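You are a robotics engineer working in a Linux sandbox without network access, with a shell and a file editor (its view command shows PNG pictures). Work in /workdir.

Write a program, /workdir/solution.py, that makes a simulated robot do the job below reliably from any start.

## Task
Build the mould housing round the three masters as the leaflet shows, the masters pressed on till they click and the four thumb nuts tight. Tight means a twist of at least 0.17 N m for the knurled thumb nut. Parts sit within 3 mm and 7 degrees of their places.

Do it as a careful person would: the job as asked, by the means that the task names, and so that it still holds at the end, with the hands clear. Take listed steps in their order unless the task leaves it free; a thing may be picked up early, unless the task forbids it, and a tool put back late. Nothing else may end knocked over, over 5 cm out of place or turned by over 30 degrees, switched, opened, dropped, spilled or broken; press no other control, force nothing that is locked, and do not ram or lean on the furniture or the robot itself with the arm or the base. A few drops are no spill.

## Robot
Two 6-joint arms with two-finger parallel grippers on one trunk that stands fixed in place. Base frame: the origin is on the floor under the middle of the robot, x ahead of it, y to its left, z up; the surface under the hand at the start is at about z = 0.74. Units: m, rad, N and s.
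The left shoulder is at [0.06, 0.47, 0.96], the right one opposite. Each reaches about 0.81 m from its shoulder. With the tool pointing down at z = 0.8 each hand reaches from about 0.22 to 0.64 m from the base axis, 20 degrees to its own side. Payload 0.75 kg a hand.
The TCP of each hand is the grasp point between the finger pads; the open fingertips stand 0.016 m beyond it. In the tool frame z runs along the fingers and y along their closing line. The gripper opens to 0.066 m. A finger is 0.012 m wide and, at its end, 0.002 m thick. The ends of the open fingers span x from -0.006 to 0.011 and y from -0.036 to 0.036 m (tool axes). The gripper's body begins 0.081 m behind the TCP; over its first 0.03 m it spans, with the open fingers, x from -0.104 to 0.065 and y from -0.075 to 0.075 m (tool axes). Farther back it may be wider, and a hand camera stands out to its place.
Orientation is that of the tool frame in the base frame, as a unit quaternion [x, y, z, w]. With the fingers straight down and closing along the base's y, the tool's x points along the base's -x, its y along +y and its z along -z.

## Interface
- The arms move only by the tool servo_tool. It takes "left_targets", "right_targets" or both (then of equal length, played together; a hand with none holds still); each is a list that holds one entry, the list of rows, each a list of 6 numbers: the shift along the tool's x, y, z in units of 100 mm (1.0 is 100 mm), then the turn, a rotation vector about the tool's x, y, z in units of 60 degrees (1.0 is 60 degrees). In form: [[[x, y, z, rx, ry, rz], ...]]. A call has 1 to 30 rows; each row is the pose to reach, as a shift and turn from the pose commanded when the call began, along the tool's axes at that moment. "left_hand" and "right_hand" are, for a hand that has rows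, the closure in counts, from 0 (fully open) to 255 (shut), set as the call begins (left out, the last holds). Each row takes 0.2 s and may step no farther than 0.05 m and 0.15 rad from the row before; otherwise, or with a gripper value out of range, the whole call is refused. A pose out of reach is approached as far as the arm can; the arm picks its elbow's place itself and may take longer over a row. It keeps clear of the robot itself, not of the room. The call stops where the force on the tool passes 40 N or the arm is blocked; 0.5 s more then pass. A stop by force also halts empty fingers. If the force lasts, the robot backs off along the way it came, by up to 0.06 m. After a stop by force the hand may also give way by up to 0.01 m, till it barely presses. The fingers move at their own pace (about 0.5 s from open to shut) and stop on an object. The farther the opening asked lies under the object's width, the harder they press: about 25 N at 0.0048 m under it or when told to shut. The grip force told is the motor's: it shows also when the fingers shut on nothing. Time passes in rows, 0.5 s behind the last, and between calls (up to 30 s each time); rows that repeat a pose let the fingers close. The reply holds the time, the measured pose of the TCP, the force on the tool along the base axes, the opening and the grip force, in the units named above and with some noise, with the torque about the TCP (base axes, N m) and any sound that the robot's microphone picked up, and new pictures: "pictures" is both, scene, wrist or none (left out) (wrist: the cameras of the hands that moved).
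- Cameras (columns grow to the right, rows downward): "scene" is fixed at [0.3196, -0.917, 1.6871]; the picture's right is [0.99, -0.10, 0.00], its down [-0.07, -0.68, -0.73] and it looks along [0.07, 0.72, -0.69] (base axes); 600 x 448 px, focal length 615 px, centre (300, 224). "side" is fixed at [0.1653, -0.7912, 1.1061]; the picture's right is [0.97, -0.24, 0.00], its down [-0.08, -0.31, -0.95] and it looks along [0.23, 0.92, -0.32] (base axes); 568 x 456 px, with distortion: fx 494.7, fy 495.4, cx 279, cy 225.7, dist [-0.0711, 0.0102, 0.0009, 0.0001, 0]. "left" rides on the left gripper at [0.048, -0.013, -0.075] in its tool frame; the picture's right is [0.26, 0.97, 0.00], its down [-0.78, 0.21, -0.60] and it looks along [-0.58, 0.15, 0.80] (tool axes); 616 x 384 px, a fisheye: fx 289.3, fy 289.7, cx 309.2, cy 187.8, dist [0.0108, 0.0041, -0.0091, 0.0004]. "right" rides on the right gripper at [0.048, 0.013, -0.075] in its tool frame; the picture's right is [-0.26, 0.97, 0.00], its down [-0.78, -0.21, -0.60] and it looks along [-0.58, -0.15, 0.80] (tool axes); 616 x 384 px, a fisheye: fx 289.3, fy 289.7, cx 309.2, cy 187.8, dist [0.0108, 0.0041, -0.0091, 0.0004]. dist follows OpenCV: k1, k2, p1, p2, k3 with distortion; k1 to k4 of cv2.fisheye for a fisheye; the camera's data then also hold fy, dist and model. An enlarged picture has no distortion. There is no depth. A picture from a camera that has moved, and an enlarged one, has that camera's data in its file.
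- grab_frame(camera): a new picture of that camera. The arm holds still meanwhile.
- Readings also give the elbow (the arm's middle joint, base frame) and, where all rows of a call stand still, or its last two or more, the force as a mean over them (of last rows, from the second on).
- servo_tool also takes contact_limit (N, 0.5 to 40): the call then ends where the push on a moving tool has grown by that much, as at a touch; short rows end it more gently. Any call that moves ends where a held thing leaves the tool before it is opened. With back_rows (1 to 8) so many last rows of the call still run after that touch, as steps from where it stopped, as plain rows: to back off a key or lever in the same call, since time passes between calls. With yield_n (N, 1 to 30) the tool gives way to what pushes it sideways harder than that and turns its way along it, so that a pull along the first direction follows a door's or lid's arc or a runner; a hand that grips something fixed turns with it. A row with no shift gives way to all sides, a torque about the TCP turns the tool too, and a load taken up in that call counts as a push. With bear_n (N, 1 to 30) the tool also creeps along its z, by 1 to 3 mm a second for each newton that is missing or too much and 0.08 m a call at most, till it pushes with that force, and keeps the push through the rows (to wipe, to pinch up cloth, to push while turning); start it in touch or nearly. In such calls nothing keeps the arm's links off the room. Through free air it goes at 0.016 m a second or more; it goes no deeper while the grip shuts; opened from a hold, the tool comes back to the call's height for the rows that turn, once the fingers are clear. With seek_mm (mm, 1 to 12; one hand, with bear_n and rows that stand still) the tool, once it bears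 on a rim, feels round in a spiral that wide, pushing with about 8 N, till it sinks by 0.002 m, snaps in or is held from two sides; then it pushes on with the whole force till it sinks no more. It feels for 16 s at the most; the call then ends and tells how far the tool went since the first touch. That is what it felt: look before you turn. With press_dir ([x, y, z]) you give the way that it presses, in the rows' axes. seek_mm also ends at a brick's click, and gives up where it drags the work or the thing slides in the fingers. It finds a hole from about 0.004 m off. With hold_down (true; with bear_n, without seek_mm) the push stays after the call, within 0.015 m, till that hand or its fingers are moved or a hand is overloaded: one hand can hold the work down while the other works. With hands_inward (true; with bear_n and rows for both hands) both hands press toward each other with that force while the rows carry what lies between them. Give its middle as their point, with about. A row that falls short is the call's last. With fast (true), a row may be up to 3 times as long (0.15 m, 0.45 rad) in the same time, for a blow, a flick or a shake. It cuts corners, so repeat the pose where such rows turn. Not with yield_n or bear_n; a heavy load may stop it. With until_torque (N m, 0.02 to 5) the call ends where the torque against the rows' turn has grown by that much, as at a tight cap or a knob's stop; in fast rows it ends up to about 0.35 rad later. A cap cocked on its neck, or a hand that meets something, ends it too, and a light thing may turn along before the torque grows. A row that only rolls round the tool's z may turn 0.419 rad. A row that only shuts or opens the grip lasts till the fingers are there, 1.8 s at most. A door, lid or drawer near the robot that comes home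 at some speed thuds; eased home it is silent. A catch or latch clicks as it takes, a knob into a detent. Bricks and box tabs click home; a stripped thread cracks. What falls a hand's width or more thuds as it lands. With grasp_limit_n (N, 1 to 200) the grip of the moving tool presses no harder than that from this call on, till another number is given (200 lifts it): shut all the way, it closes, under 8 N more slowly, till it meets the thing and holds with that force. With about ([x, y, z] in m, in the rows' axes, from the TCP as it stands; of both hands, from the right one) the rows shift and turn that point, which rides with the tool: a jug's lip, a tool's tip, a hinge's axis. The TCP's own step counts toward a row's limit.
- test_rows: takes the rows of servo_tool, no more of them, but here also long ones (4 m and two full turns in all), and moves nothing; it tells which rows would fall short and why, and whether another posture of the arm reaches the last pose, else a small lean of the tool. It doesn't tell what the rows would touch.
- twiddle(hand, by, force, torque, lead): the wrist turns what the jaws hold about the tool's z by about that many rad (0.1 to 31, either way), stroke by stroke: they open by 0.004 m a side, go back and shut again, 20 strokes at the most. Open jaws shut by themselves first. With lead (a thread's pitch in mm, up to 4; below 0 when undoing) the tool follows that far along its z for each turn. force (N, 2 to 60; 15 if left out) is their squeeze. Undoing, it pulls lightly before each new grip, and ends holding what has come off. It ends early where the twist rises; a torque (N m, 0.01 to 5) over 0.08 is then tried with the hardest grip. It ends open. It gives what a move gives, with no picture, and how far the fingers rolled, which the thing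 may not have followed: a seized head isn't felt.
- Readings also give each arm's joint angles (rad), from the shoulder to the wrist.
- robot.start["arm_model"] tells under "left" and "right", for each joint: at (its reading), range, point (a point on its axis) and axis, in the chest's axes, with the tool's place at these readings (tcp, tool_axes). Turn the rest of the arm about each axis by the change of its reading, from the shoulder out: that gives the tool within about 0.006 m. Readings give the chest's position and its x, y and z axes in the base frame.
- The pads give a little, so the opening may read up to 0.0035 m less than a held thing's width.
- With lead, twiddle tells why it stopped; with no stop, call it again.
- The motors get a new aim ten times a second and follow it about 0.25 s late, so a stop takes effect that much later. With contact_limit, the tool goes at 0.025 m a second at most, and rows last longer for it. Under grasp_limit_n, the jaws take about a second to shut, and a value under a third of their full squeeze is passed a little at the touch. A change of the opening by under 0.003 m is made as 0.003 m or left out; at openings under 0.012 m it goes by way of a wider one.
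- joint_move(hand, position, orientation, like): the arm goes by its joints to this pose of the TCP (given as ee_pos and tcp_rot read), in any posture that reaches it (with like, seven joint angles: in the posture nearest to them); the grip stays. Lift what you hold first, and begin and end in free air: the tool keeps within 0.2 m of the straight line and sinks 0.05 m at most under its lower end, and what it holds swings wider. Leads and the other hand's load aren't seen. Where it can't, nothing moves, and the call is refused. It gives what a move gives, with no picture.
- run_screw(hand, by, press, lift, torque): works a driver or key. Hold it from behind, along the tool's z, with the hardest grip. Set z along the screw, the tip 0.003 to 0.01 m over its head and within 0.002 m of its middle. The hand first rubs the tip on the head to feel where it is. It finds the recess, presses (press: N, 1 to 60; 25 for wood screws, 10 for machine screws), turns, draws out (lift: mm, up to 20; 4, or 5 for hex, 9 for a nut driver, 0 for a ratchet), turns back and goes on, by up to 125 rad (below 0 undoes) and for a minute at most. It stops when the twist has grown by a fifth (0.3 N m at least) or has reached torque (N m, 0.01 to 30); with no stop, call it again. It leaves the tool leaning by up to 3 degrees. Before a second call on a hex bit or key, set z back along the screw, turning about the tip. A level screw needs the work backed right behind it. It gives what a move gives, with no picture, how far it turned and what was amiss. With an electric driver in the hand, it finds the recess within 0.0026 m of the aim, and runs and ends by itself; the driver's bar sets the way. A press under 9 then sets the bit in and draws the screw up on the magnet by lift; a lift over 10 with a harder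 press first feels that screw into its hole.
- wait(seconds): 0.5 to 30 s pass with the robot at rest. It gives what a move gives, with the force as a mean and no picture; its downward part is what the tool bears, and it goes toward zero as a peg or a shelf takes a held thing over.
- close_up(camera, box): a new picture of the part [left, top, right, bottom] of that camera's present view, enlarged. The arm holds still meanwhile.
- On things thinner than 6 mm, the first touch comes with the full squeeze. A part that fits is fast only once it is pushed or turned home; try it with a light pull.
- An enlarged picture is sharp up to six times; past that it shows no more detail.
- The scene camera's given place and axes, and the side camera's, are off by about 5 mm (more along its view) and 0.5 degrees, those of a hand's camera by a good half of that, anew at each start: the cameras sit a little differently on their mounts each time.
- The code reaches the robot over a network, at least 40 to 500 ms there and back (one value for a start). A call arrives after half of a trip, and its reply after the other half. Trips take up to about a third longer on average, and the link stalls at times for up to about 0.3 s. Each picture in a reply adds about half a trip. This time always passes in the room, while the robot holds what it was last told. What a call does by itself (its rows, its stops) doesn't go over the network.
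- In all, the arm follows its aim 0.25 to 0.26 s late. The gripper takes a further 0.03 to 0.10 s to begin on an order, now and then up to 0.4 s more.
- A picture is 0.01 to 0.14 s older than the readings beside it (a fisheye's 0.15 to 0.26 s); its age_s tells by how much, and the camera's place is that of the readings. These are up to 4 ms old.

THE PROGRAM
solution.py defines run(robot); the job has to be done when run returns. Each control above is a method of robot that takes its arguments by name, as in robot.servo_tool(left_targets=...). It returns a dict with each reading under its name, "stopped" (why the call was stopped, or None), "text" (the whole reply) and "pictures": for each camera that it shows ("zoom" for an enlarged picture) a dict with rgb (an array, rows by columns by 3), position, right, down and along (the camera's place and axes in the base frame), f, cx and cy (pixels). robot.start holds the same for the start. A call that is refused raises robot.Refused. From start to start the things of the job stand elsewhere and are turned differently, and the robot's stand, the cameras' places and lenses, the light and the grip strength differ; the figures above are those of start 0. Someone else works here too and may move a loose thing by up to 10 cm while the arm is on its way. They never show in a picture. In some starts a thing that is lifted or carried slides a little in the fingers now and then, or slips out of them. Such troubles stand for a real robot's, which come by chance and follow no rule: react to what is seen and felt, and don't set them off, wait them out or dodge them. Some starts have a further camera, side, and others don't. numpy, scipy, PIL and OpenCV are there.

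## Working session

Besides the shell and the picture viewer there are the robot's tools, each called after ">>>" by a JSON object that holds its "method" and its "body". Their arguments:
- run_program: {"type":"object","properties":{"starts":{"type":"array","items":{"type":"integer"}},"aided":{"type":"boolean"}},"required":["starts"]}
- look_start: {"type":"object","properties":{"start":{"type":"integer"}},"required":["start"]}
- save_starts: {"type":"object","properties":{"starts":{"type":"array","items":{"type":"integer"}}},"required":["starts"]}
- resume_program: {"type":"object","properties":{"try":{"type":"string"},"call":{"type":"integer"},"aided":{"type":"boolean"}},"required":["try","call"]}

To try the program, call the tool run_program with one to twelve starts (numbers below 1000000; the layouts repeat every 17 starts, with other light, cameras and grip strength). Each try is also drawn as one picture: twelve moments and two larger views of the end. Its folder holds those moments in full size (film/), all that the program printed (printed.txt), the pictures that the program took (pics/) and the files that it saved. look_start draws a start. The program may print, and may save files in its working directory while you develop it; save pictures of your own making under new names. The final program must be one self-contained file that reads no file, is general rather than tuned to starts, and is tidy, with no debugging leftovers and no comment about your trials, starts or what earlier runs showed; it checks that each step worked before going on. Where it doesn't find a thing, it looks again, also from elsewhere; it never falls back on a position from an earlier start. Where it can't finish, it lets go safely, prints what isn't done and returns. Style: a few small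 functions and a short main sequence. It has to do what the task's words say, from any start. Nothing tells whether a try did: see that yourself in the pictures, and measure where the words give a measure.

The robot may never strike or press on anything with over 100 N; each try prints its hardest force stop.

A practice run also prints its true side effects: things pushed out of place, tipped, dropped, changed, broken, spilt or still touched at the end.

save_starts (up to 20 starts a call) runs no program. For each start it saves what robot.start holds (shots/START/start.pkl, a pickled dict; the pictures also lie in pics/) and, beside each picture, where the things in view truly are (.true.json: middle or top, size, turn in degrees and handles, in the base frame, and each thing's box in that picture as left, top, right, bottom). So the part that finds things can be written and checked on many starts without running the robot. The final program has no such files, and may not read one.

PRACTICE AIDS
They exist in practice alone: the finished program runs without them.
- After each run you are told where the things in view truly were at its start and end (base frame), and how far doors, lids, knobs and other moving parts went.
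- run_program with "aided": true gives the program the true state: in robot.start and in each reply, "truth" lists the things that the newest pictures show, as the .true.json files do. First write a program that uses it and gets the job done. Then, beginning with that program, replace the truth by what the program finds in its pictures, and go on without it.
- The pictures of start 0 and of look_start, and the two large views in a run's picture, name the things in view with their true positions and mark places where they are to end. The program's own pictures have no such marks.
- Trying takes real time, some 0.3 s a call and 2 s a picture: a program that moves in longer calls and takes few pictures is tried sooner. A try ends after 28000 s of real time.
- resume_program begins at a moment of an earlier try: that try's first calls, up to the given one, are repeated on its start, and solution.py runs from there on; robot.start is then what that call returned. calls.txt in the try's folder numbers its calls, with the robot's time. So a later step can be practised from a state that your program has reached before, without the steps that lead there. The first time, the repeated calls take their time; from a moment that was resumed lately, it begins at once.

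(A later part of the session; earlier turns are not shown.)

```bash
cd /workdir && cat src/m_main.py exp/lib.py exp/p1.py
```

```text
# ---------------------------------------------------------------- the job

def get_ready(bench):
    """Find the base plate, calibrate both arms on it and find all the parts."""
    left, right = bench.arms
    park(bench, right)
    bench.calibration = Calibration(bench.arms, find_plate(bench, left))
    bench.board = bench.plate = bench.calibration.plate
    for arm in bench.arms:
        park(bench, bench.other(arm))
        calibrate(bench, arm)
    take_stock(bench)


def loose(bench, kind):
    return [thing for thing in bench.things if thing.kind is kind and thing.slot is None]


def fit_between_posts(bench, slot):
    """Set a wall's slot midway between its two posts as they truly stand."""
    posts = apply(inv(bench.plate), [thing.T[:3, 3] for thing in bench.things if thing.kind is POST])
    ends = apply(slot.T, np.outer((1, -1), (0, slot.kind.half[1], 0)))
    a, b = posts[np.linalg.norm(posts - ends[:, None], axis=2).argmin(1)]
    slot.T = shift(*(a + b)[:2] / 2, slot.T[2, 3]) @ rot_z(np.arctan2(*(a - b)[1::-1]) - np.pi / 2)


def move_aside(bench, thing):
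    """Lay a part down somewhere else, where it is in nobody's way and easy to take."""
    plan = Plan(bench, thing, next(slot for slot in bench.slots[::-1] if slot.kind is thing.kind), detour=True)
    cost, arm, *grasp = plan.first_grasp()
    debug_plan(thing, cost, arm, *grasp)
    if cost < np.inf:
        pick(bench, arm, thing, *grasp)
        put_down(bench, arm, plan.next_move(arm)[1])
    return cost < np.inf


def fetch_early(bench):
    """Bring forward the parts that the growing housing would shut off from the hands."""
    for thing in loose(bench, POST) + loose(bench, NUT):
        if thing.T[0, 3] < bench.plate[0, 3] - 0.06 or gap(thing.T, bench.plate)[0] > 0.2:
            continue
        last = max(k for k, slot in enumerate(bench.slots) if slot.kind is thing.kind)
        to_come = [Thing(slot.kind, bench.plate @ slot.T) for slot in bench.slots[:last] if slot.thing is None]
        now, later = (pick_costs(bench, bench.relief(thing, also=also), thing).min() for also in ([], to_come))
        if later > now + 3:
            move_aside(bench, thing)


def make_room(bench, thing):
    """Move aside the loose neighbour that is most in the way of grasping a part; tells whether there was one."""
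    near = [t for t in bench.things if t is not thing and t.slot is None and t.kind.topple and gap(t.T, thing.T)[0] < 0.15]
    near.sort(key=lambda t: -np.isfinite(pick_costs(bench, bench.relief(thing, t), thing)).sum())
    return any(move_aside(bench, t) for t in near[:2])


def carry(bench, thing, slot):
    """Take a part into its slot, gripping it anew on the way as often as it takes; gives the hand that holds it."""
    for _ in range(6):
        plan = Plan(bench, thing, slot)
        cost, arm, *grasp = plan.first_grasp()
        debug_plan(thing, cost, arm, *grasp)
        if cost == np.inf and make_room(bench, thing):
            continue
        if cost == np.inf:
            break
        pick(bench, arm, thing, *grasp)
        move, goal = plan.next_move(arm)
        if move == "pass":
            arm = hand_over(bench, arm, *goal)
            move, goal = plan.next_move(arm)
        debug_move(arm, move, goal)
        if move == "seat":
            insert(bench, arm, slot, goal)
            return arm
        put_down(bench, arm, goal)
    raise Trouble("no way is found to take the " + thing.kind.name + " to its place")


def sits(bench, thing, slot):
    """Whether a part is in a slot, to judge by its last sighting."""
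    distance, angle = gap(thing.T @ thing.kind.likes, bench.plate @ slot.T)
    return distance[0] < 3.5 * MM + 3 * MM * (thing.kind is NUT) and angle.min() < 10 * DEG


def seat(bench, slot):
    """Put a part into its slot, let it go and see that it stays."""
    if slot.kind.tone == "blue":
        fit_between_posts(bench, slot)
    things = loose(bench, slot.kind)
    thing = next((thing for thing in things if sits(bench, thing, slot)), None)
    if not things:
        raise Trouble("no " + slot.kind.name + " is found")
    if thing is None:
        thing = things[0] if len(things) == 1 else min(things, key=lambda thing: Plan(bench, thing, slot).first_grasp()[0])
        arm = carry(bench, thing, slot)
        let_go(bench, arm)
        seats = bench.plate @ slot.T @ thing.kind.likes
        thing.T = seats[gap(seats, thing.T)[1].argmin()]
        if not sight(bench, arm, thing, doubt((1.2, 1.2, 0.2), (0.3, 0.3, 2))) or not sits(bench, thing, slot):
            raise Trouble("the " + slot.kind.name + " is not seen in its place")
    slot.thing, thing.slot = thing, slot


def fill(bench, slot):
    """One line of the leaflet: the part in its place and, if it is to be, pressed on or screwed tight."""
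    if slot.thing is None:
        fetch_early(bench)
        seat(bench, slot)
    if slot.kind in MASTERS and not clicked(bench):
        press_home(bench, slot.thing)
        if not clicked(bench):
            raise Trouble("the " + slot.kind.name + " does not click")
    if slot.kind is NUT:
        screw_down(bench, slot.thing)
    slot.done = True


def set_aside(bench, arm):
    """Lay what a hand still holds on the nearest free place that it can reach."""
    thing = arm.held
    Approach(arm, arm.tool).climb(25 * MM)
    relief, level = bench.relief(thing), settled(bench, thing.kind, arm.tool @ arm.hold)
    level = pose((0, 0, level[2, 3] - apply(level, thing.kind.shape.corners)[:, 2].min()), level[:3, :3])
    poses = (free_spots(bench, relief)[:, None] @ rot_z(np.arange(24) * 15 * DEG) @ level).reshape(-1, 4, 4)
    costs = strain(arm, relief, poses @ inv(arm.hold), arm.width) + 9 * (relief.room(shift(z=MM) @ poses, thing.kind.shape.skin(4 * MM)) < 3)
    put_down(bench, arm, poses[costs.argmin()])


def free_hands(bench):
    """Let go of everything safely and take both hands out of the way."""
    for arm in bench.arms:
        if arm.holding:
            with contextlib.suppress(Trouble):
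                set_aside(bench, arm)
        arm.held = None
        if gap(arm.tool, rest_pose(arm))[0] > 0.03:
            arm.grip(min(arm.width + 14 * MM, OPENING))
            arm.follow(arm.way(arm.tool, raised(arm, arm.tool, 0.06), 10 * MM), free=False)
    for arm in sorted(bench.arms, key=lambda arm: -arm.tool[2, 3]):
        park(bench, arm)


def persist(bench, step, *arguments, tries=5):
    """Do a step; after a mishap free the hands, look at everything anew and try again."""
    for arm in bench.arms:
        arm.unlucky.clear()
    for attempt in range(tries):
        try:
            if attempt:
                free_hands(bench)
            if attempt and not bench.blind:
                take_stock(bench)
            return step(bench, *arguments)
        except (Trouble, bench.robot.Refused) as trouble:
            print("Mishap:", trouble)
            for arm in bench.arms:
                arm.unlucky.append(arm.tool)
            debug_trouble(bench)
    raise Trouble("too many mishaps")


def run(robot):
    bench = Bench(robot)
    try:
        persist(bench, get_ready, tries=3)
        for slot in bench.slots:
            persist(bench, fill, slot)
    except Trouble:
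        print("Not done:", ", ".join(slot.kind.name for slot in bench.slots if not slot.done))
    with contextlib.suppress(Trouble):
        persist(bench, free_hands, tries=2)


import pickle, time, os, traceback
np.set_printoptions(precision=1,suppress=True,linewidth=200)
KINDS={'egg':EGG,'cone':CONE,'crystal':CRYSTAL,'post':POST,'long':LONG_WALL,'short':SHORT_WALL,'frame':FRAME,'nut':NUT}
def v6(T): return to_vector(T)*([1000]*3+[1/DEG]*3)
class Counted:
    def __init__(s,robot,n=0): s.r,s.n,s.start,s.Refused=robot,n,robot.start,robot.Refused; s.t=robot.start['time']; s.truth=None
    def __getattr__(s,k):
        f=getattr(s.r,k)
        def g(**kw):
            s.n+=1; r=f(**kw); s.t=r.get('time',s.t)
            if r.get('stopped'): log('   STOP',k,r['stopped'],[l for l in r['text'].split('\n') if not l.startswith(('left_','right_','chest','time','left joints','right joints'))])
            for l in r['text'].split('\n'):
                if l.startswith('heard'): log('   ',l)
            return r
        return g
BENCH=[None]; _init=Bench.__init__
def init(self,robot): _init(self,robot); BENCH[0]=self
Bench.__init__=init
ROB=[None]; LOG=open('log.txt','w',buffering=1)
def log(*a): print('[%d %.0f]'%(ROB[0].n,ROB[0].t),*a,file=LOG)
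def save_state(bench,slots,f):
    pickle.dump(dict(n=bench.robot.n,plate=bench.plate,droop=[a.droop for a in bench.arms],cal=(bench.calibration.x,bench.calibration.eyes,bench.calibration.sightings),arms=[(a.errors,a.eye,a.aim,a.hold,bench.things.index(a.held) if a.held else None) for a in bench.arms],
      things=[(t.kind.name,t.T,None if t.slot is None else slots.index(t.slot)) for t in bench.things],slots=[(s.T,s.done) for s in slots],pics={k:v for k,v in bench.robot.start['pictures'].items() if k in('left','right')}),open(f,'wb'))
def load_state(robot,f):
    S=pickle.load(open(f,'rb')); robot.start['pictures']=S['pics']; robot.n=S.get('n',0); b=Bench(robot); b.blind=False; slots=b.slots
    b.calibration=Calibration(b.arms,np.eye(4)); b.calibration.x,b.calibration.eyes,b.calibration.sightings=S['cal']
    b.board=b.calibration.plate; b.plate=S.get('plate',b.board)
    for s,(T,d) in zip(slots,S.get('slots',[])): s.T,s.done=T,d
    for a,d in zip(b.arms,S.get('droop',[])): a.droop=d
    for n,T,sl in S['things']:
        t=Thing([k for k in KINDS.values() if k.name==n][0],T); b.things.append(t)
        if sl is not None: t.slot=slots[sl]; slots[sl].thing=t
    for a,(e,eye,aim,hold,k) in zip(b.arms,S['arms']): a.errors,a.eye,a.aim,a.hold=e,eye,aim,hold; a.held=None if k is None else b.things[k]; a.adrift=False
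    return b,slots
NS=[0]
def snap(view,items=(),tag=''):
    im=view.rgb[...,::-1].copy()
    for k,(shape,T) in enumerate(items):
        e,at,n=visible_edges(view,shape,T,[x for x in items if x[1] is not T],limit=1500)
        for p in at: cv2.circle(im,(int(p[0]*16),int(p[1]*16)),10,[(255,0,255),(0,255,255),(255,255,0)][k%3],-1,cv2.LINE_AA,4)
    cv2.putText(im,tag,(5,18),0,.6,(0,0,255),2); NS[0]+=1; cv2.imwrite('s%03d.jpg'%NS[0],im)
def rel(bench,T):
    R=inv(bench.board)@T; return np.r_[R[:3,3]*1000,np.arccos(np.clip(R[2,2],-1,1))/DEG,np.arctan2(*(R[1::-1,2] if abs(R[2,2])<.9 else R[1::-1,0]))/DEG]
def err(arm,T): return np.r_[(arm.tool[:3,3]-T[:3,3])*1000,v6(arm.tool@inv(T))[3:]]
def truth(bench,thing):
    tr=bench.robot.grab_frame(camera='scene').get('truth') or []
    key=[n for n,v in KINDS.items() if v is thing.kind][0]; c=[t for t in tr if key in t['name']]
    if not c: return None
    P=np.round((bench.board[:3,3]-(.47,.04,.763))/.05)*.05+(.47,.04,.763)
    t=min(c,key=lambda t:np.linalg.norm(t['centre']-P-rel(bench,thing.T)[:3]*MM))
    return np.r_[(t['centre']-P)*1000,t['tilt'],t['yaw']]
OBS=[]
def keep(view): return {k:v for k,v in vars(view).items() if k not in('screens','slopes')}
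def debug_fit(bench,arm,view,thing,fit):
    tag='%d %s %s'%(NS[0]+1,thing.kind.name,'held' if arm.held is thing else '')
    snap(view,[(thing.kind.shape,fit.T)],tag); log('  ',tag,'fit',rel(bench,fit.T),'sup %.2f'%fit.support,fit.count,'change',v6(inv(thing.T)@fit.T))
    pickle.dump(dict(kind=thing.kind.name,T=fit.T,T0=thing.T,held=arm.held is thing,view=keep(view),width=arm.width,tool=arm.tool,plate=bench.plate,things=[(t.kind.name,t.T) for t in bench.things if t is not thing],board=bench.board),open('o%03d.pkl'%NS[0],'wb'))
def debug_plate(bench,view,fit,covers):
    view.screens=view.screens+covers; snap(view,[(PLATE,fit.T)],'%d plate'%(NS[0]+1)); log('  ',NS[0],'plate',rel(bench,fit.T),'sup %.2f'%fit.support,fit.count)
def debug_step(ap,tag): (steplog if tag=='regrip' else log)('    %s h %.1f stray %.2f load %.1f w %.1f'%(tag,ap.height*1000,ap.stray*1000,ap.arm.load,ap.arm.width*1000))
STEPS=open('steps.txt','w',buffering=1)
def steplog(s): print('[%d]'%ROB[0].n,s,file=STEPS)
_step=Approach.step
def step(self,rise,gain=.6,push=0):
    _step(self,rise,gain,push); a=self.arm; steplog('%s dz %.1f h %.1f miss %s rot %s load %.1f w %.1f'%(a.name[0],rise*1000,self.height*1000,(apply(a.tool,self.focus)-apply(self.goal,self.focus))[:2]*1000,v6(a.tool@inv(self.goal))[3:],a.load,a.width*1000))
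Approach.step=step
def debug_turn(s): steplog('   turn %.0f %s tw %.2f w %.1f'%(s.turned/DEG,err(s.arm,s.pose(s.at))[:3],s.twists[-1],s.arm.width*1000))
def debug_wrench(s,net): log('   WRENCH %.3f'%net,' '.join('%.2f'%t for t in s.twists[-4:]),'turned %.0f'%(s.turned/DEG),s.arm.name,len(s.arc),'lean %.0f'%(np.arccos(-s.arc[0,2,2])/DEG))
def debug_stock(bench,survey):
    log('STOCK',len(survey.views),'views; missing',[(k.name,missing(bench,k)) for k in KIT if missing(bench,k)],'cpu %.0f'%time.process_time())
    log('   '+'; '.join('%s %s'%(t.kind.name,rel(bench,t.T).round().astype(int).tolist()) for t in bench.things if t.slot is None))
    pickle.dump(dict(views=[keep(w)|dict(tool=w.screens[0][1]) for w in survey.views],board=bench.board,plate=bench.plate,things=[(t.kind.name,t.T,t.slot is not None) for t in bench.things]),open('survey%d.pkl'%bench.robot.n,'wb'))
def debug_plan(thing,cost,arm,skew,like,number): log(' plan',thing.kind.name,rel(BENCH[0],thing.T).round(),'skew %.0f'%(skew/DEG) if skew else '','cost %.1f'%cost,arm.name,'angle %.0f w %.0f'%(np.arccos(-thing.kind.grasps[number][2,2])/DEG,thing.kind.widths[number]/MM),'cpu %.0f'%time.process_time())
def debug_move(arm,move,goal): log('  ',move,arm.name,'lean %.0f'%(np.arccos(np.clip(-(goal@inv(arm.hold))[2,2],-1,1))/DEG),v6(goal)[:3])
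def debug_trouble(bench):
    log('TROUBLE',' < '.join('%s:%d'%(f.name,f.lineno) for f in traceback.extract_tb(sys.exc_info()[2])[::-1]),sys.exc_info()[1]); TROUBLES.append(1)
    if len(TROUBLES)>MAXTROUBLE: raise SystemError('enough')
import sys
TROUBLES=[]; MAXTROUBLE=8; RESUME=None; LAST=99
def run(robot):
    robot=ROB[0]=Counted(robot)
    try:
        if RESUME: bench,slots=load_state(robot,'/workdir/runs/'+RESUME)
        else:
            bench=Bench(robot); slots=bench.slots; persist(bench,get_ready,tries=3); C=bench.calibration; log('plate',v6(bench.plate),'res %.2f'%np.std(C.misses(C.x)[31:]))
        for k,slot in enumerate(slots):
            if k>LAST: break
            if slot.done: continue
            save_state(bench,slots,'state%d.pkl'%k); log('=== slot',k,slot.kind.name)
            persist(bench,fill,slot)
        save_state(bench,slots,'state%d.pkl'%(k+(k<=LAST)))
        persist(bench,free_hands,tries=2); log('DONE'); print('DONE')
    except (Trouble,SystemError) as e: log('GAVE UP',e); print('GAVE UP at',k)
    print('calls',robot.n,'time %.0f'%robot.t,'cpu %.0f'%time.process_time())

def press_test(bench, thing, GAP, LEANS, SIDE=None):
    kind, relief = thing.kind, bench.relief(thing)
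    holds = np.array([shift(z=kind.half[2]) @ rot_y(np.pi + a * DEG) @ pose(-FINGERTIP) for a in LEANS])
    holds = (rot_z(np.arange(24) * 15 * DEG)[:, None] @ holds).reshape(-1, 4, 4)
    costs = [strain(arm, relief, thing.T @ holds, 0) + 4 * (1 + holds[:, 2, 2]) for arm in bench.arms]
    costs += np.array([0.15 * gap(arm.tool, thing.T @ holds)[1] + 3 * gap(arm.tool, thing.T)[0] for arm in bench.arms])
    side, number = np.unravel_index(costs.argmin(), costs.shape)
    arm = bench.arms[side]
    log('press with',arm.name,'lean %.0f'%(np.arccos(-holds[number][2,2])/DEG),arm.joints(thing.T@holds[number]))
    park(bench, bench.other(arm))
    travel(bench, arm, shift(z=25 * MM) @ thing.T @ holds[number], 30*MM)
    sight(bench, arm, thing, doubt((1.5, 1.5, 0.3), (1, 1, 0.01 if kind.round else 2)))
    approach = Approach(arm, thing.T @ holds[number])
    approach.swoop(12 * MM, GAP)
    approach.sink(3 * MM)
    approach.line_up(0.5 * MM, 4)
    def see(tag):
        debug_step(approach,tag); v=arm.look(thing.corners,25); f=fit_pose([v],kind.shape,thing.T,doubt(1.5,4),screens(bench,thing.T,thing),(24,14,7,4))
        snap(v,[(kind.shape,f.T)],tag); log('      seen',rel(bench,f.T),'%.2f'%f.support,'truth',truth(bench,thing),'miss',err(arm,approach.goal),'F',arm.reply[arm.name+'_force'])
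    see('gate')
    approach.sink(-3 * MM, 2 * MM)
    see('touch')
    aim, give = arm.joints(arm.target), -arm.rates(FINGERTIP)[2] / STIFFNESS
    for force in range(4, 41, 4):
        if clicked(bench) or approach.stray > 6 * MM or arm.load > 34 or not arm.drive(aim + np.outer([force - 2, force], give)):
            break
        see("press %d" % force)
    arm.follow(arm.tool[None], rest=2)
    approach.swoop(25 * MM)
    see('after')
def run(robot):
    robot=ROB[0]=Counted(robot)
    bench,slots=load_state(robot,'/workdir/runs/'+RESUME)
    for a in bench.arms: a.aim=a.reading(); a.zero()
    t=loose(bench,slots[SLOT].kind)[0]; t.T=bench.plate@slots[SLOT].T; t.slot=slots[SLOT]
    press_test(bench,t,GAP,LEANS)
```

```bash
cd /workdir && cat dev/lg.sh; grep -n "=== slot\|TROUBLE" runs/028_start22/log.txt | cut -c1-220; echo; sed -n '/=== slot 12/,$p' runs/028_start22/log.txt | cut -c1-200 | head -120
```

```text
#!/bin/bash
# compact log: dev/lg.sh RUN [from-call] [to-call]
awk -v a=${2:-0} -v b=${3:-999999} '{n=substr($1,2)+0; if(n>=a&&n<=b) print}' /workdir/runs/$1/log.txt | grep -v '\]    frame \[' | sed -E 's/^\[([0-9]+) [0-9]+\] +/\1 /; s/\[ +/[/g; s/ +/ /g; s/\. / /g; s/ \]/]/g; s/ cpu [0-9]+//; s/ < fill:.*persist:[0-9]+//; s/; the commanded.*//' | cut -c1-170
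4:[95 201] === slot 0 egg
26:[173 293] === slot 1 crystal
50:[272 399] === slot 2 cone
66:[337 463] === slot 3 post
76:[399 534] === slot 4 post
86:[457 597] === slot 5 post
96:[514 656] === slot 6 post
106:[565 707] === slot 7 long wall
116:[618 762] === slot 8 long wall
126:[670 811] === slot 9 short wall
139:[739 900] === slot 10 short wall
153:[849 1012] === slot 11 frame
163:[900 1066] === slot 12 nut
203:[1106 1421] === slot 13 nut
220:[1236 1682] === slot 14 nut
257:[1473 2048] TROUBLE screw_down:1826 < fill:1943 < persist:1982 the nut does not get tight
264:[1567 2248] TROUBLE look:1753 < regrip:1769 < stroke:1790 < screw_down:1820 < fill:1943 < persist:1982 the nut is not seen on its stud
268:[1604 2320] TROUBLE look:1753 < __init__:1738 < screw_down:1813 < fill:1943 < persist:1982 the nut is not seen on its stud
272:[1639 2388] TROUBLE look:1753 < __init__:1738 < screw_down:1813 < fill:1943 < persist:1982 the nut is not seen on its stud
276:[1674 2457] TROUBLE look:1753 < __init__:1738 < screw_down:1813 < fill:1943 < persist:1982 the nut is not seen on its stud

[900 1066] === slot 12 nut
[900 1066]  plan nut [ -55. -327.   -6.    0.    5.]  cost 1.4 right angle 15 w 25 cpu 57
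[904 1078]    73 nut  fit [ -55.2 -327.5   -5.3    0.5    3.5] sup 0.60 88 change [-0.5 -0.2  0.2 -0.1 -0.5 -1. ]
[915 1088]    74 nut held fit [ -53.3 -327.2   27.2    0.2  138.5] sup 0.69 64 change [ 0.6 -0.3 -0.5  0.2 -0.4 -0. ]
[915 1088]    seat right lean 15 [ 45.  -75.   62.1]
[917 1093]    75 nut held fit [ 43.9 -73.8  82.4   0.4  45.2] sup 0.71 64 change [ 0.1 -0.  -0.2  0.2  0.2 -0. ]
[918 1093]    76 plate [ 0.2 -0.9 -0.   0.  -0.2] sup 0.78 112
[928 1102]     gate h 0.9 stray 0.48 load -2.5 w 23.8
[937 1110]     end h 0.5 stray 3.19 load -5.5 w 22.4
[940 1113]    77 nut  fit [ 42.1 -78.8  62.2   0.   44.7] sup 0.64 88 change [-3.9 -0.1  0.1 -0.   0.  -0.1]
[942 1115]    78 nut  fit [ 41.6 -78.6  62.5   0.2  44.7] sup 0.68 89 change [-0.3  0.6  0.3  0.1  0.2  0. ]
[951 1132]    79 nut  fit [ 41.6 -78.5  62.    0.3  44.7] sup 0.72 88 change [ 0.2  0.1 -0.3 -0.1  0.1  0. ]
[959 1140]    WRENCH 0.031 0.11 0.09 0.12 0.13 turned 144 right 18 lean 30
[967 1164]    80 nut  fit [ 41.5 -78.8  61.5   0.4  44.7] sup 0.72 88 change [-0.3 -0.2  0.1  0.   0.  -0. ]
[971 1169]    WRENCH -0.004 0.05 0.09 0.06 0.10 turned 416 right 18 lean 30
[973 1173]    81 nut  fit [ 40.9 -80.2  61.8   0.3  44.7] sup 0.71 89 change [-1.5 -0.5  0.3 -0.1 -0.1 -0. ]
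[981 1194]    82 nut  fit [ 40.7 -79.9  61.1   0.3  44.7] sup 0.70 88 change [ 0.1  0.4 -0.1  0.   0.1 -0. ]
[988 1202]    WRENCH 0.024 0.08 0.11 0.10 0.13 turned 687 right 18 lean 30
[996 1226]    83 nut  fit [ 40.9 -80.   60.4   0.4  44.7] sup 0.73 88 change [ 0.1 -0.2 -0.1  0.   0.  -0. ]
[1001 1232]    WRENCH 0.015 0.08 0.07 0.13 0.09 turned 958 right 18 lean 30
[1003 1235]    84 nut  fit [ 41.8 -80.5  60.3   0.2  44.7] sup 0.73 88 change [ 0.3 -1.  -0.  -0.  -0.1 -0. ]
[1007 1245]    85 nut  fit [ 41.4 -79.9  59.8   0.4  44.7] sup 0.72 88 change [ 0.2  0.7 -0.2  0.1  0.2 -0. ]
[1013 1252]    WRENCH 0.004 0.06 0.08 0.08 0.09 turned 1102 right 18 lean 30
[1028 1299]    86 nut  fit [ 43.3 -80.8  58.7   0.3  44.7] sup 0.71 88 change [ 0.7 -1.9  0.  -0.  -0.1 -0. ]
[1032 1309]    87 nut  fit [ 42.4 -80.7  58.6   0.4  44.7] sup 0.70 88 change [-0.6  0.6  0.2  0.   0.1 -0. ]
[1038 1316]    WRENCH 0.032 0.13 0.02 0.09 0.10 turned 1756 right 18 lean 30
[1042 1324]    88 nut  fit [ 41.8 -81.3  58.6   0.4  44.7] sup 0.74 88 change [-0.8 -0.   0.1  0.1 -0.  -0. ]
[1046 1329]    WRENCH 0.026 0.09 0.06 0.09 0.13 turned 1798 right 18 lean 30
[1050 1337]    89 nut  fit [ 41.5 -82.5  58.6   0.4  44.7] sup 0.74 88 change [-1.1 -0.7  0.1  0.  -0.  -0. ]
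[1054 1342]    WRENCH 0.017 0.09 0.10 0.05 0.10 turned 1840 right 18 lean 30
[1056 1346]    90 nut  fit [ 41.1 -83.7  58.5   0.3  44.7] sup 0.71 89 change [-1.2 -0.5 -0.1 -0.1 -0.1 -0. ]
[1073 1380]    91 nut  fit [ 41.4 -83.3  58.    0.3  44.7] sup 0.74 88 change [ 0.5  0.1  0.1  0.1  0.  -0. ]
[1077 1386]    WRENCH 0.097 0.02 0.11 0.20 0.24 turned 2137 right 18 lean 30
[1079 1388]    92 nut  fit [ 40.  -84.6  57.8   0.3  44.7] sup 0.73 88 change [-1.9  0.1 -0.1  0.  -0.   0. ]
[1086 1395]    WRENCH 0.046 0.13 0.11 0.01 0.15 turned 2154 right 18 lean 30
[1091 1404]    93 nut  fit [ 40.5 -84.1  57.4   0.5  44.7] sup 0.71 88 change [ 0.7 -0.  -0.3  0.   0.2  0. ]
[1095 1410]    WRENCH 0.207 0.37 0.19 0.25 0.26 turned 2196 right 18 lean 30
[1097 1412]    94 nut  fit [ 39.9 -84.7  57.6   0.5  44.7] sup 0.71 88 change [-0.9 -0.   0.2  0.1 -0.   0. ]
[1103 1418]    WRENCH 0.202 0.33 0.24 0.24 0.29 turned 2212 right 18 lean 30
[1106 1421]    95 nut  fit [ 38.9 -85.5  58.5   0.5  44.7] sup 0.73 88 change [-1.3  0.2  0.9 -0.1 -0.  -0. ]
[1106 1421] === slot 13 nut
[1106 1421]  plan nut [-156.  -62.   -5.    0.    2.]  cost 1.0 left angle 15 w 25 cpu 60
[1109 1431]    96 nut  fit [-155.1  -62.    -3.7    0.3    2.4] sup 0.69 88 change [ 0.5 -0.3  1.8 -0.3 -0.1  0.3]
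[1121 1443]    97 nut held fit [-156.2  -59.2   28.8    0.6  -57.7] sup 0.73 66 change [ 0.5  0.1 -0.5 -0.2 -0.8  0. ]
[1121 1443]    seat left lean 14 [45.  75.  62.1]
[1123 1446]    98 nut held fit [ 42.3  69.8  83.8   0.9 -44.9] sup 0.70 66 change [-0.   0.  -0.2  0.   0.9 -0. ]
[1124 1446]    99 plate [-1.  -8.  -0.   0.  -1.9] sup 0.73 24
[1134 1456]     gate h 1.4 stray 0.48 load 3.0 w 23.2
[1140 1461]     end h 0.4 stray 0.32 load 3.0 w 23.2
[1146 1466]    100 nut  fit [ 45.6  66.5  62.3   0.1 -46.7] sup 0.55 88 change [-1.3  0.   0.2  0.1 -0.1  0.1]
[1148 1469]    101 nut  fit [ 45.3  66.1  63.1   0.1 -46.7] sup 0.65 87 change [ 0.1 -0.5  0.8 -0.1 -0.   0. ]
[1182 1580]    102 nut  fit [ 45.3  66.9  59.5   0.3 -46.7] sup 0.57 87 change [-0.6  0.6 -0.6  0.  -0.1  0. ]
[1212 1657]    103 nut  fit [ 44.4  67.7  57.3   0.2 -46.7] sup 0.59 87 change [-1.2 -0.1 -0.3 -0.1  0.1  0. ]
[1223 1668]    WRENCH 0.287 0.36 0.19 0.39 0.37 turned 2207 left 37 lean 0
[1225 1670]    104 nut  fit [ 47.8  65.4  57.5   0.3 -46.7] sup 0.62 87 change [ 4.   0.9  0.2 -0.2  0.1  0. ]
[1233 1679]    WRENCH 0.389 0.45 0.52 0.46 0.44 turned 2223 left 37 lean 0
[1236 1682]    105 nut  fit [ 47.6  65.5  58.5   0.3 -46.7] sup 0.63 88 change [-0.2 -0.1  1.  -0.  -0.1 -0. ]
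[1236 1682] === slot 14 nut
[1236 1682]  plan nut [-196.   20.  -11.   33.  154.]  cost 1.7 left angle 30 w 25 cpu 62
[1238 1685]    106 nut  fit [-195.5   18.9  -13.6   28.3  159.5] sup 0.54 66 change [ 0.5  1.2 -2.5 -2.1 -5.3 -0.1]
[1256 1702]    107 nut held fit [-197.4   21.    20.    38.2  155.2] sup 0.53 68 change [  0.5   0.3   0.5  -0.4 -10.2  -0. ]
[1256 1702]    seat left lean 40 [-45.  -75.   62.1]
[1259 1710]    108 nut held fit [-45.3 -80.2  85.5   0.8 163.3] sup 0.68 69 change [ 0.4 -0.2  1.6 -0.4 -0.7  0. ]
[1260 1710]    109 plate [-0.9 -7.4 -0.   0.  -2.6] sup 0.87 32
[1268 1718]     gate h 4.3 stray 0.44 load 1.4 w 22.1
[1276 1725]     end h 2.4 stray 0.73 load 2.6 w 22.1
[1282 1730]    110 nut held fit [-51.  -79.7  82.7   0.4 162.3] sup 0.69 69 change [-0.2 -0.1 -0.6  0.3  0.6 -0. ]
[1283 1730]    111 plate [-2.7 -6.8 -0.   0.  -3.5] sup 0.88 30
[1295 1741]     gate h 3.7 stray 0.73 load 2.6 w 22.1
[1300 1745]     end h 3.3 stray 0.82 load 2.8 w 22.1
[1305 1749]    112 nut held fit [-52.9 -78.1  80.5   5.9 161.5] sup 0.73 70 change [-0.7  0.  -0.9  0.1 -5.3 -0. ]
[1306 1749]    113 plate [-2.4 -7.3 -0.   0.  -3.5] sup 0.92 20
[1318 1761]     gate h 4.0 stray 1.54 load 1.7 w 22.1
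[1324 1766]     end h 2.5 stray 0.50 load 4.9 w 22.1
[1330 1771]    114 nut held fit [-51.5 -78.7  79.4   0.7 161.5] sup 0.72 70 change [-0.8 -0.  -1.1  0.2  0.9  0. ]
[1331 1771]    115 plate [-2.5 -7.2 -0.   0.  -3.7] sup 0.92 22
[1344 1783]     gate h 2.4 stray 0.82 load 1.9 w 22.1
[1352 1790]     end h 1.4 stray 0.78 load 3.7 w 22.1
[1358 1795]    116 nut  fit [-50.5 -79.9  62.2   0.1 161.3] sup 0.44 86 change [-1.9  0.2  0.2  0.1 -0.  -0. ]
[1362 1808]    117 nut  fit [-51.  -80.6  64.    0.1 161.3] sup 0.64 87 change [ 0.2  0.8  1.7  0.   0.  -0. ]
[1396 1919]    118 nut  fit [-50.9 -80.5  60.4   0.  161.3] sup 0.67 87 change [-0.1 -0.1 -0.6 -0.1 -0.   0. ]
[1424 1985]    119 nut  fit [-51.5 -81.9  58.8   0.1 161.3] sup 0.68 88 change [ 0.2  1.5  0.2  0.1  0.  -0. ]
[1433 1995]    WRENCH 0.151 0.20 0.14 0.26 0.29 turned 2177 right 37 lean 0
[1435 1997]    120 nut  fit [-52.3 -81.9  59.2   0.1 161.3] sup 0.67 87 change [ 0.7  0.2  0.4  0.1 -0.   0. ]
[1439 2002]    WRENCH 0.077 0.11 0.13 0.18 0.22 turned 2193 right 37 lean 0
[1441 2004]    121 nut  fit [-52.3 -81.7  59.3   0.2 161.3] sup 0.67 87 change [ 0.1 -0.2  0.2  0.1 -0.   0. ]
[1445 2009]    WRENCH 0.096 0.13 0.14 0.15 0.30 turned 2210 right 37 lean 0
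[1447 2011]    122 nut  fit [-52.4 -81.5  58.9   0.3 161.3] sup 0.69 88 change [ 0.2 -0.2 -0.4  0.   0.  -0. ]
[1452 2018]    WRENCH 0.054 0.11 0.10 0.13 0.25 turned 2226 right 37 lean 0
[1458 2031]    123 nut  fit [-56.4 -79.2  59.3   0.2 161.3] sup 0.61 87 change [ 4.6 -0.8  0.5 -0.  -0.1  0. ]
[1464 2038]    WRENCH 0.265 0.43 0.48 0.13 0.22 turned 2273 right 37 lean 0
[1466 2040]    124 nut  fit [-55.6 -78.8  59.2   0.2 161.3] sup 0.68 87 change [-0.6 -0.6 -0.   0.  -0.  -0. ]
[1470 2045]    WRENCH 0.310 0.39 0.42 0.45 0.20 turned 2289 right 37 lean 0
[1473 2048]    125 nut  fit [-55.5 -78.7  59.4   0.3 161.3] sup 0.64 87 change [-0.1 -0.2  0.3  0.   0.  -0. ]
[1473 2048] TROUBLE screw_down:1826 < fill:1943 < persist:1982 the nut does not get tight
[1506 2110] STOCK 12 views; missing [] cpu 68
[1506 2110]    nut [-178, -365, -11, 90, 88]
[1508 2116]    126 nut  fit [-55.2 -78.5  59.5   0.3 161.3] sup 0.63 87 change [-0.3 -0.2  0.   0.   0.   0. ]
[1517 2131]    STOP servo_tool stopped in row 14 (right hand): the held thing left the tool; the commanded pose is now the measured one ['stopped in row 14 (right hand): the held thing left the tool; 
[1530 2157]    STOP servo_tool stopped in row 9 (right hand): the held thing left the tool; the commanded pose is now the measured one ['stopped in row 9 (right hand): the held thing left the tool; th
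[1567 2248]    127 nut  fit [-53.5 -82.6  57.5   0.3 161.3] sup 0.11 87 change [-2.9  3.3  0.  -0.  -0.   0. ]
[1567 2248] TROUBLE look:1753 < regrip:1769 < stroke:1790 < screw_down:1820 < fill:1943 < persist:1982 the nut is not seen on its stud
[1602 2315] STOCK 12 views; missing [] cpu 71
[1602 2315]    nut [-178, -365, -11, 90, 87]
[1604 2320]    128 nut  fit [-56.  -76.1  57.5   0.3 161.3] sup 0.05 88 change [ 1.5 -2.1 -0.   0.   0.   0. ]
[1604 2320] TROUBLE look:1753 < __init__:1738 < screw_down:1813 < fill:1943 < persist:1982 the nut is not seen on its stud
[1637 2383] STOCK 12 views; missing [] cpu 74
[1637 2383]    nut [-178, -365, -11, 90, 87]
[1639 2388]    129 nut  fit [-56.1 -75.7  57.6   0.3 161.3] sup 0.04 87 change [ 1.8 -2.4  0.1  0.   0.  -0. ]
[1639 2388] TROUBLE look:1753 < __init__:1738 < screw_down:1813 < fill:1943 < persist:1982 the nut is not seen on its stud
[1672 2451] STOCK 12 views; missing [] cpu 77
[1672 2451]    nut [-178, -365, -11, 90, 88]
[1674 2457]    130 nut  fit [-54.4 -79.4  57.6   0.3 161.3] sup 0.03 87 change [-1.   0.5  0.1 -0.   0.  -0. ]
[1674 2457] TROUBLE look:1753 < __init__:1738 < screw_down:1813 < fill:1943 < persist:1982 the nut is not seen on its stud
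[1674 2457] GAVE UP too many mishaps
```

```bash
cd /workdir && ls runs/028_start22 | grep -v "^[so][0-9]" ; ls runs/028_start22/film; head -c 1500 runs/028_start22/calls.txt; tail -n 5 runs/028_start22/calls.txt | cut -c1-300
```

```text
calls.txt
film
film.png
log.txt
pics
printed.txt
solution.py
state0.pkl
state1.pkl
state10.pkl
state11.pkl
state12.pkl
state13.pkl
state14.pkl
state2.pkl
state3.pkl
state4.pkl
state5.pkl
state6.pkl
state7.pkl
state8.pkl
state9.pkl
steps.txt
survey1506.pkl
survey1602.pkl
survey1637.pkl
survey1672.pkl
survey95.pkl
00_0s.png
01_54s.png
02_109s.png
03_249s.png
04_379s.png
05_582s.png
06_794s.png
07_979s.png
08_1205s.png
09_1650s.png
10_2031s.png
11_2457s.png
1 4.0 s servo_tool
2 4.8 s joint_move
3 6.3 s servo_tool
4 6.5 s grab_frame
5 12.2 s servo_tool
6 12.3 s close_up
7 14.9 s servo_tool
8 15.1 s close_up
9 18.2 s servo_tool
10 18.4 s close_up
11 23.1 s servo_tool
12 23.3 s close_up
13 25.5 s servo_tool
14 25.6 s close_up
15 29.4 s servo_tool
16 33.1 s servo_tool
17 33.2 s close_up
18 35.8 s servo_tool
19 36.0 s close_up
20 37.9 s servo_tool
21 38.1 s close_up
22 45.9 s servo_tool
23 49.3 s servo_tool
24 50.2 s joint_move
25 53.5 s servo_tool
26 56.8 s servo_tool
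27 56.9 s close_up
28 59.7 s servo_tool
29 59.9 s close_up
30 64.0 s servo_tool
31 64.2 s close_up
32 67.2 s servo_tool
33 67.3 s close_up
34 69.5 s servo_tool
35 69.7 s close_up
36 72.6 s servo_tool
37 75.5 s servo_tool
38 75.6 s close_up
39 78.0 s servo_tool
40 78.2 s close_up
41 79.9 s servo_tool
42 80.1 s close_up
43 85.9 s servo_tool
44 86.0 s grab_frame
45 88.2 s servo_tool
46 88.4 s grab_frame
47 90.4 s servo_tool
48 90.5 s grab_frame
49 92.8 s servo_tool
50 92.9 s grab_frame
51 95.1 s servo_tool
52 95.3 s grab_frame
53 97.3 s servo_tool
54 97.4 s grab_frame
55 101.8 s servo_tool
56 105.5 s servo_tool
57 109.2 s servo_tool
58 109.4 s grab_frame
59 111.8 s servo_tool
60 111.9 s grab_frame
61 113.9 s servo_tool
62 114.1 s grab_frame
63 116.5 s servo_tool
64 116.7 s grab_frame
65 118.8 s servo_tool
66 119.0 s grab_frame
67 121.0 s servo_tool
68 121.2 s grab_frame
69 125.0 s servo_tool
70 128.4 s servo_tool
71 139.4 s servo_tool
72 143.2 s servo_tool
73 143.4 s grab1670 2443.7 s grab_frame
1671 2447.5 s servo_tool
1672 2450.9 s servo_tool
1673 2456.6 s servo_tool
1674 2456.7 s close_up
```

View /workdir/runs/028_start22/film.png

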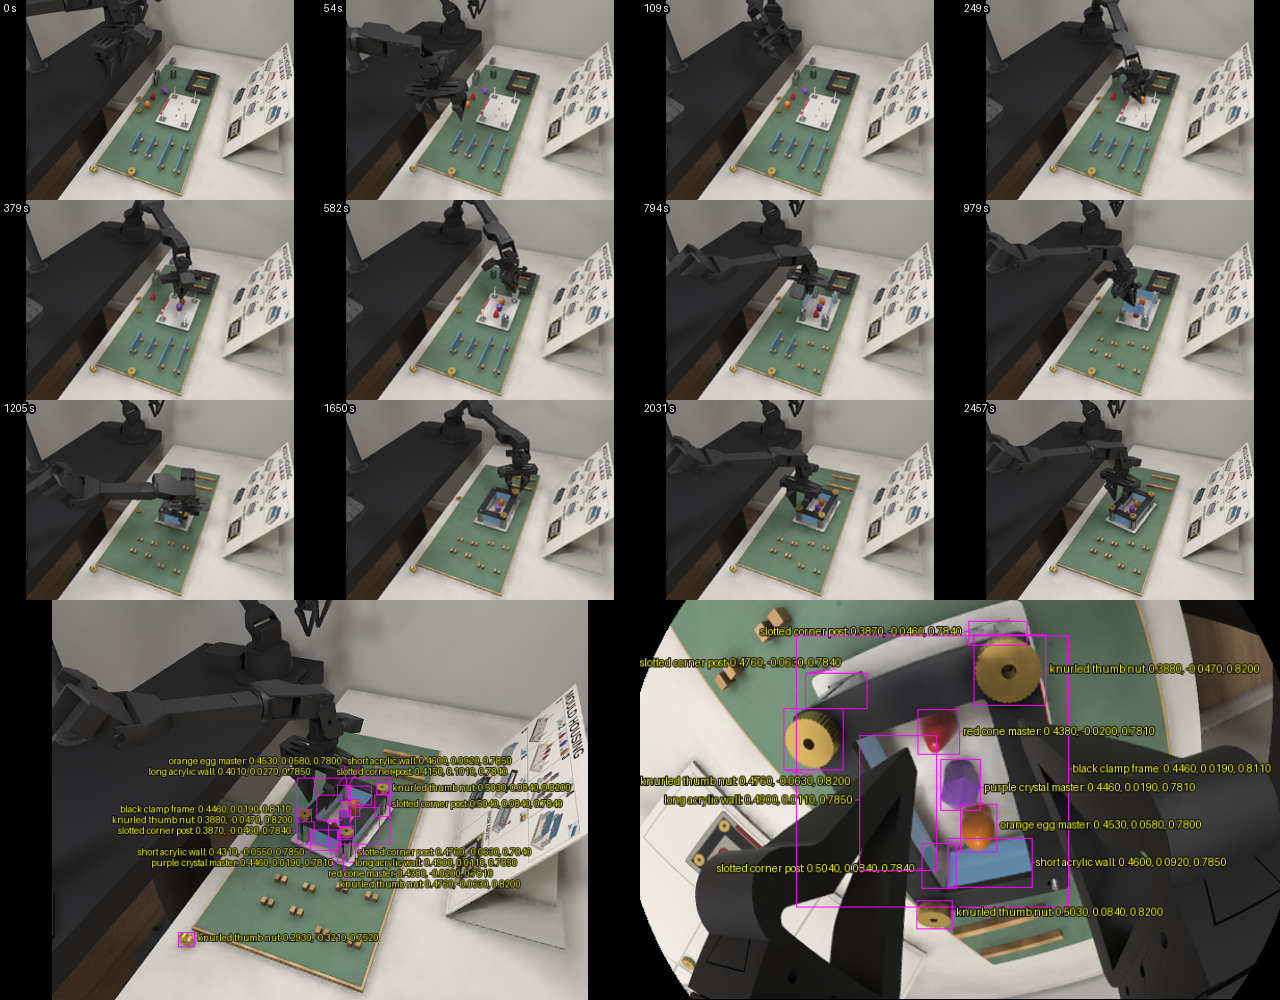

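```bash
cd /workdir && grep -n "turn\|regrip" runs/028_start22/steps.txt | sed -n 1,400p | awk -F: '{print $2}' | sed -E 's/ +/ /g' | awk 'NR<=60 || (NR>=200 && NR<=260)'
```

```text
[947] regrip h 0.1 stray 1.48 load 0.4 w 36.4
[948] turn 64 [-0.1 0.2 0.1] tw 0.04 w 23.8
[949] turn 127 [0.1 1. 0.4] tw 0.21 w 23.5
[951] regrip h -3.9 stray 0.98 load -0.7 w 37.5
[956] turn 132 [0.8 0.6 3.6] tw 0.11 w 22.4
[957] turn 136 [0.8 0.6 3.7] tw 0.09 w 22.4
[958] turn 140 [0.9 0.5 3.7] tw 0.12 w 22.4
[959] turn 144 [0.9 0.5 3.7] tw 0.13 w 22.4
[960] regrip h 1.4 stray 0.67 load 0.9 w 38.4
[961] turn 208 [0.2 0.2 1.7] tw 0.09 w 23.8
[962] turn 271 [0.1 0.9 2. ] tw 0.17 w 23.8
[963] regrip h -0.5 stray 1.36 load 0.8 w 37.8
[964] turn 335 [-0.2 -0.3 0.1] tw 0.06 w 23.8
[965] turn 399 [-0.5 0.8 0.3] tw 0.22 w 23.8
[967] regrip h -2.2 stray 0.41 load -1.2 w 37.8
[968] turn 403 [-0.4 -0.2 -2.1] tw 0.05 w 22.1
[969] turn 407 [-0.6 -0. -2.1] tw 0.09 w 22.1
[970] turn 411 [-1.6 -0.9 -2.1] tw 0.06 w 22.1
[971] turn 416 [-1.9 -0.8 -2. ] tw 0.10 w 22.1
[973] regrip h 1.1 stray 1.31 load 0.5 w 38.1
[975] turn 479 [0. 1. 1.1] tw 0.06 w 23.8
[976] turn 543 [0.5 0.7 1.1] tw 0.18 w 23.8
[977] regrip h -0.3 stray 1.93 load 0.4 w 37.8
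[978] turn 607 [-1.2 -0.4 0.4] tw 0.10 w 23.8
[979] turn 670 [-1.5 2.1 0.5] tw 0.24 w 23.8
[981] regrip h -3.4 stray 1.67 load -1.6 w 37.8
[985] turn 675 [-0.1 0.1 0.9] tw 0.08 w 22.4
[986] turn 679 [-0.2 0.1 0.9] tw 0.11 w 22.4
[987] turn 683 [-0.3 0.2 1. ] tw 0.10 w 22.4
[988] turn 687 [-0.4 0.2 1. ] tw 0.13 w 22.4
[989] regrip h 1.4 stray 1.51 load 0.7 w 38.4
[990] turn 751 [0.5 0.3 2.1] tw 0.06 w 23.5
[991] turn 814 [0.3 1.3 2.4] tw 0.20 w 23.8
[992] regrip h 0.9 stray 0.68 load 1.2 w 37.8
[993] turn 878 [0.1 0.3 1.6] tw 0.07 w 23.8
[994] turn 942 [-0. 1. 1.8] tw 0.23 w 23.8
[996] regrip h -2.5 stray 1.89 load 0.4 w 37.8
[998] turn 946 [ 0.4 0.1 -0.2] tw 0.08 w 22.4
[999] turn 950 [ 0.3 0.1 -0.2] tw 0.07 w 22.4
[1000] turn 954 [-0.5 0.1 -0.2] tw 0.13 w 22.4
[1001] turn 958 [-0.3 0.4 -0.1] tw 0.09 w 22.4
[1003] regrip h 1.9 stray 0.99 load 1.3 w 38.4
[1004] turn 1022 [0.1 1.3 1.9] tw 0.02 w 23.5
[1005] turn 1086 [0.1 0.9 2.3] tw 0.23 w 23.5
[1007] regrip h -2.0 stray 3.06 load -0.9 w 38.6
[1010] turn 1090 [-0.5 -0.2 -2.4] tw 0.06 w 23.5
[1011] turn 1094 [-1. -0.7 -2.1] tw 0.08 w 23.5
[1012] turn 1098 [-1.8 -0.9 -2.2] tw 0.08 w 23.5
[1013] turn 1102 [-1.8 -0.8 -2.2] tw 0.09 w 23.5
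[1014] regrip h 2.9 stray 1.21 load 1.0 w 38.6
[1016] turn 1166 [0.8 0.4 0.5] tw 0.06 w 22.4
[1017] turn 1230 [ 1. -0.2 0.6] tw 0.15 w 22.4
[1018] regrip h 0.8 stray 1.10 load 0.4 w 38.4
[1019] turn 1294 [ 0.9 -0.3 1.2] tw 0.07 w 22.4
[1020] turn 1357 [0.8 0.2 1.5] tw 0.19 w 22.4
[1021] regrip h 0.4 stray 1.34 load 0.1 w 38.4
[1022] turn 1421 [0.9 0.1 1.2] tw 0.07 w 22.4
[1023] turn 1485 [ 1.4 -0.1 1.4] tw 0.20 w 22.4
[1024] regrip h 0.9 stray 1.89 load 0.4 w 38.4
[1025] turn 1549 [ 1.5 -0. 1.1] tw 0.05 w 22.4
[1401] regrip h 0.2 stray 0.75 load -1.5 w 38.1
[1402] turn 1650 [ 0.2 -0.5 0. ] tw 0.10 w 22.1
[1403] turn 1680 [ 0.1 -0.8 -0. ] tw 0.14 w 22.1
[1404] turn 1710 [-0.2 -1.1 -0. ] tw 0.18 w 22.1
[1405] turn 1740 [-0.6 -1.2 -0.1] tw 0.13 w 22.1
[1406] turn 1770 [-0.9 -1. 0. ] tw 0.12 w 22.1
[1407] turn 1800 [-1.2 -0.7 -0. ] tw 0.12 w 22.1
[1408] turn 1830 [-1.4 -0.4 0. ] tw 0.09 w 22.1
[1409] turn 1860 [-1.3 0.1 -0. ] tw 0.09 w 22.1
[1410] turn 1890 [-1.2 0.4 0.1] tw 0.11 w 22.1
[1412] regrip h -0.4 stray 0.95 load -1.1 w 38.1
[1413] turn 1920 [-0.4 -0.4 -0.5] tw 0.07 w 22.1
[1414] turn 1950 [-0.5 -0.5 -0.4] tw 0.08 w 22.1
[1415] turn 1980 [-0.7 -0.6 -0.3] tw 0.14 w 22.1
[1416] turn 2010 [-0.7 -0.6 -0.4] tw 0.06 w 22.1
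[1417] turn 2040 [-0.6 -0.6 -0.1] tw 0.11 w 22.1
[1418] turn 2070 [-0.6 -0.6 -0.1] tw 0.10 w 22.1
[1419] turn 2100 [-0.7 -0.6 -0.5] tw 0.11 w 22.1
[1420] turn 2130 [-0.7 -0.5 -0.5] tw 0.10 w 22.1
[1421] turn 2160 [-0.7 -0.4 -0.6] tw 0.22 w 22.1
[1424] regrip h 2.6 stray 1.04 load -1.0 w 38.1
[1430] turn 2164 [-0.8 -0.7 -1.2] tw 0.20 w 22.4
[1431] turn 2168 [-1. -0.5 -1.1] tw 0.14 w 22.1
[1432] turn 2172 [-1. -0.3 -1. ] tw 0.26 w 22.1
[1433] turn 2177 [-1. -0.2 -1. ] tw 0.29 w 22.1
[1435] regrip h -2.4 stray 1.12 load -2.1 w 38.1
[1436] turn 2181 [-0.9 -1.2 -2.2] tw 0.11 w 23.0
[1437] turn 2185 [-1.5 -2. -2. ] tw 0.13 w 22.4
[1438] turn 2189 [-1.4 -1.9 -1.9] tw 0.18 w 22.4
[1439] turn 2193 [-1.2 -1.3 -1.9] tw 0.22 w 22.1
[1441] regrip h -0.4 stray 0.72 load -1.1 w 38.1
[1442] turn 2197 [-0.3 -0.5 -0.3] tw 0.13 w 23.2
[1443] turn 2201 [-1. -1.3 -0.4] tw 0.14 w 22.7
[1444] turn 2205 [-0.9 -0.9 -0.4] tw 0.15 w 22.4
[1445] turn 2210 [-1. -0.3 -0.4] tw 0.30 w 22.1
[1447] regrip h 0.4 stray 1.39 load -0.6 w 38.1
[1449] turn 2214 [-0.6 -1. -0.6] tw 0.11 w 23.2
[1450] turn 2218 [-1.3 -1.6 -0.8] tw 0.10 w 22.7
[1451] turn 2222 [-1.3 -1.4 -0.7] tw 0.13 w 22.4
[1452] turn 2226 [-0.9 -0.5 -0.5] tw 0.25 w 22.1
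[1454] regrip h -5.0 stray 1.89 load -1.6 w 38.1
[1456] turn 2256 [-4.9 3.4 -0.1] tw 0.53 w 22.4
[1458] regrip h 1.9 stray 3.38 load -1.0 w 38.4
[1461] turn 2260 [ 0.5 -1. 2.2] tw 0.43 w 23.2
[1462] turn 2264 [ 0.1 -1.5 2.2] tw 0.48 w 23.5
[1463] turn 2268 [-0.3 -2.2 2.1] tw 0.13 w 23.2
[1464] turn 2273 [-0.9 -2.7 2. ] tw 0.22 w 22.7
[1466] regrip h 2.2 stray 0.69 load -0.9 w 37.8
[1467] turn 2277 [-0.1 -0.6 2.3] tw 0.39 w 23.2
[1468] turn 2281 [-0.1 -1.2 2.2] tw 0.42 w 23.5
[1469] turn 2285 [-0.3 -1.7 2.2] tw 0.45 w 23.5
[1470] turn 2289 [-1.4 -2.2 2.1] tw 0.20 w 23.0
[1516] regrip h -0.7 stray 1.48 load -1.7 w 38.1
[1517] turn 90 [ 9.6 -5.9 1.8] tw -0.01 w 0.0
[1518] turn 180 [ 2.4 2.7 10.7] tw 0.13 w 0.0
[1519] turn 270 [ 2. 2.8 11.3] tw 0.10 w 0.0
[1521] regrip h 11.4 stray 3.10 load -2.7 w 38.1
[1530] turn 360 [-0.1 1.4 8.9] tw 0.10 w 0.0
[1531] turn 450 [ 1.9 5.1 13.2] tw 0.06 w 0.0
[1532] turn 540 [ 0.2 3.2 10.5] tw 0.07 w 0.0
[1534] regrip h 11.2 stray 5.40 load -1.1 w 38.1
```

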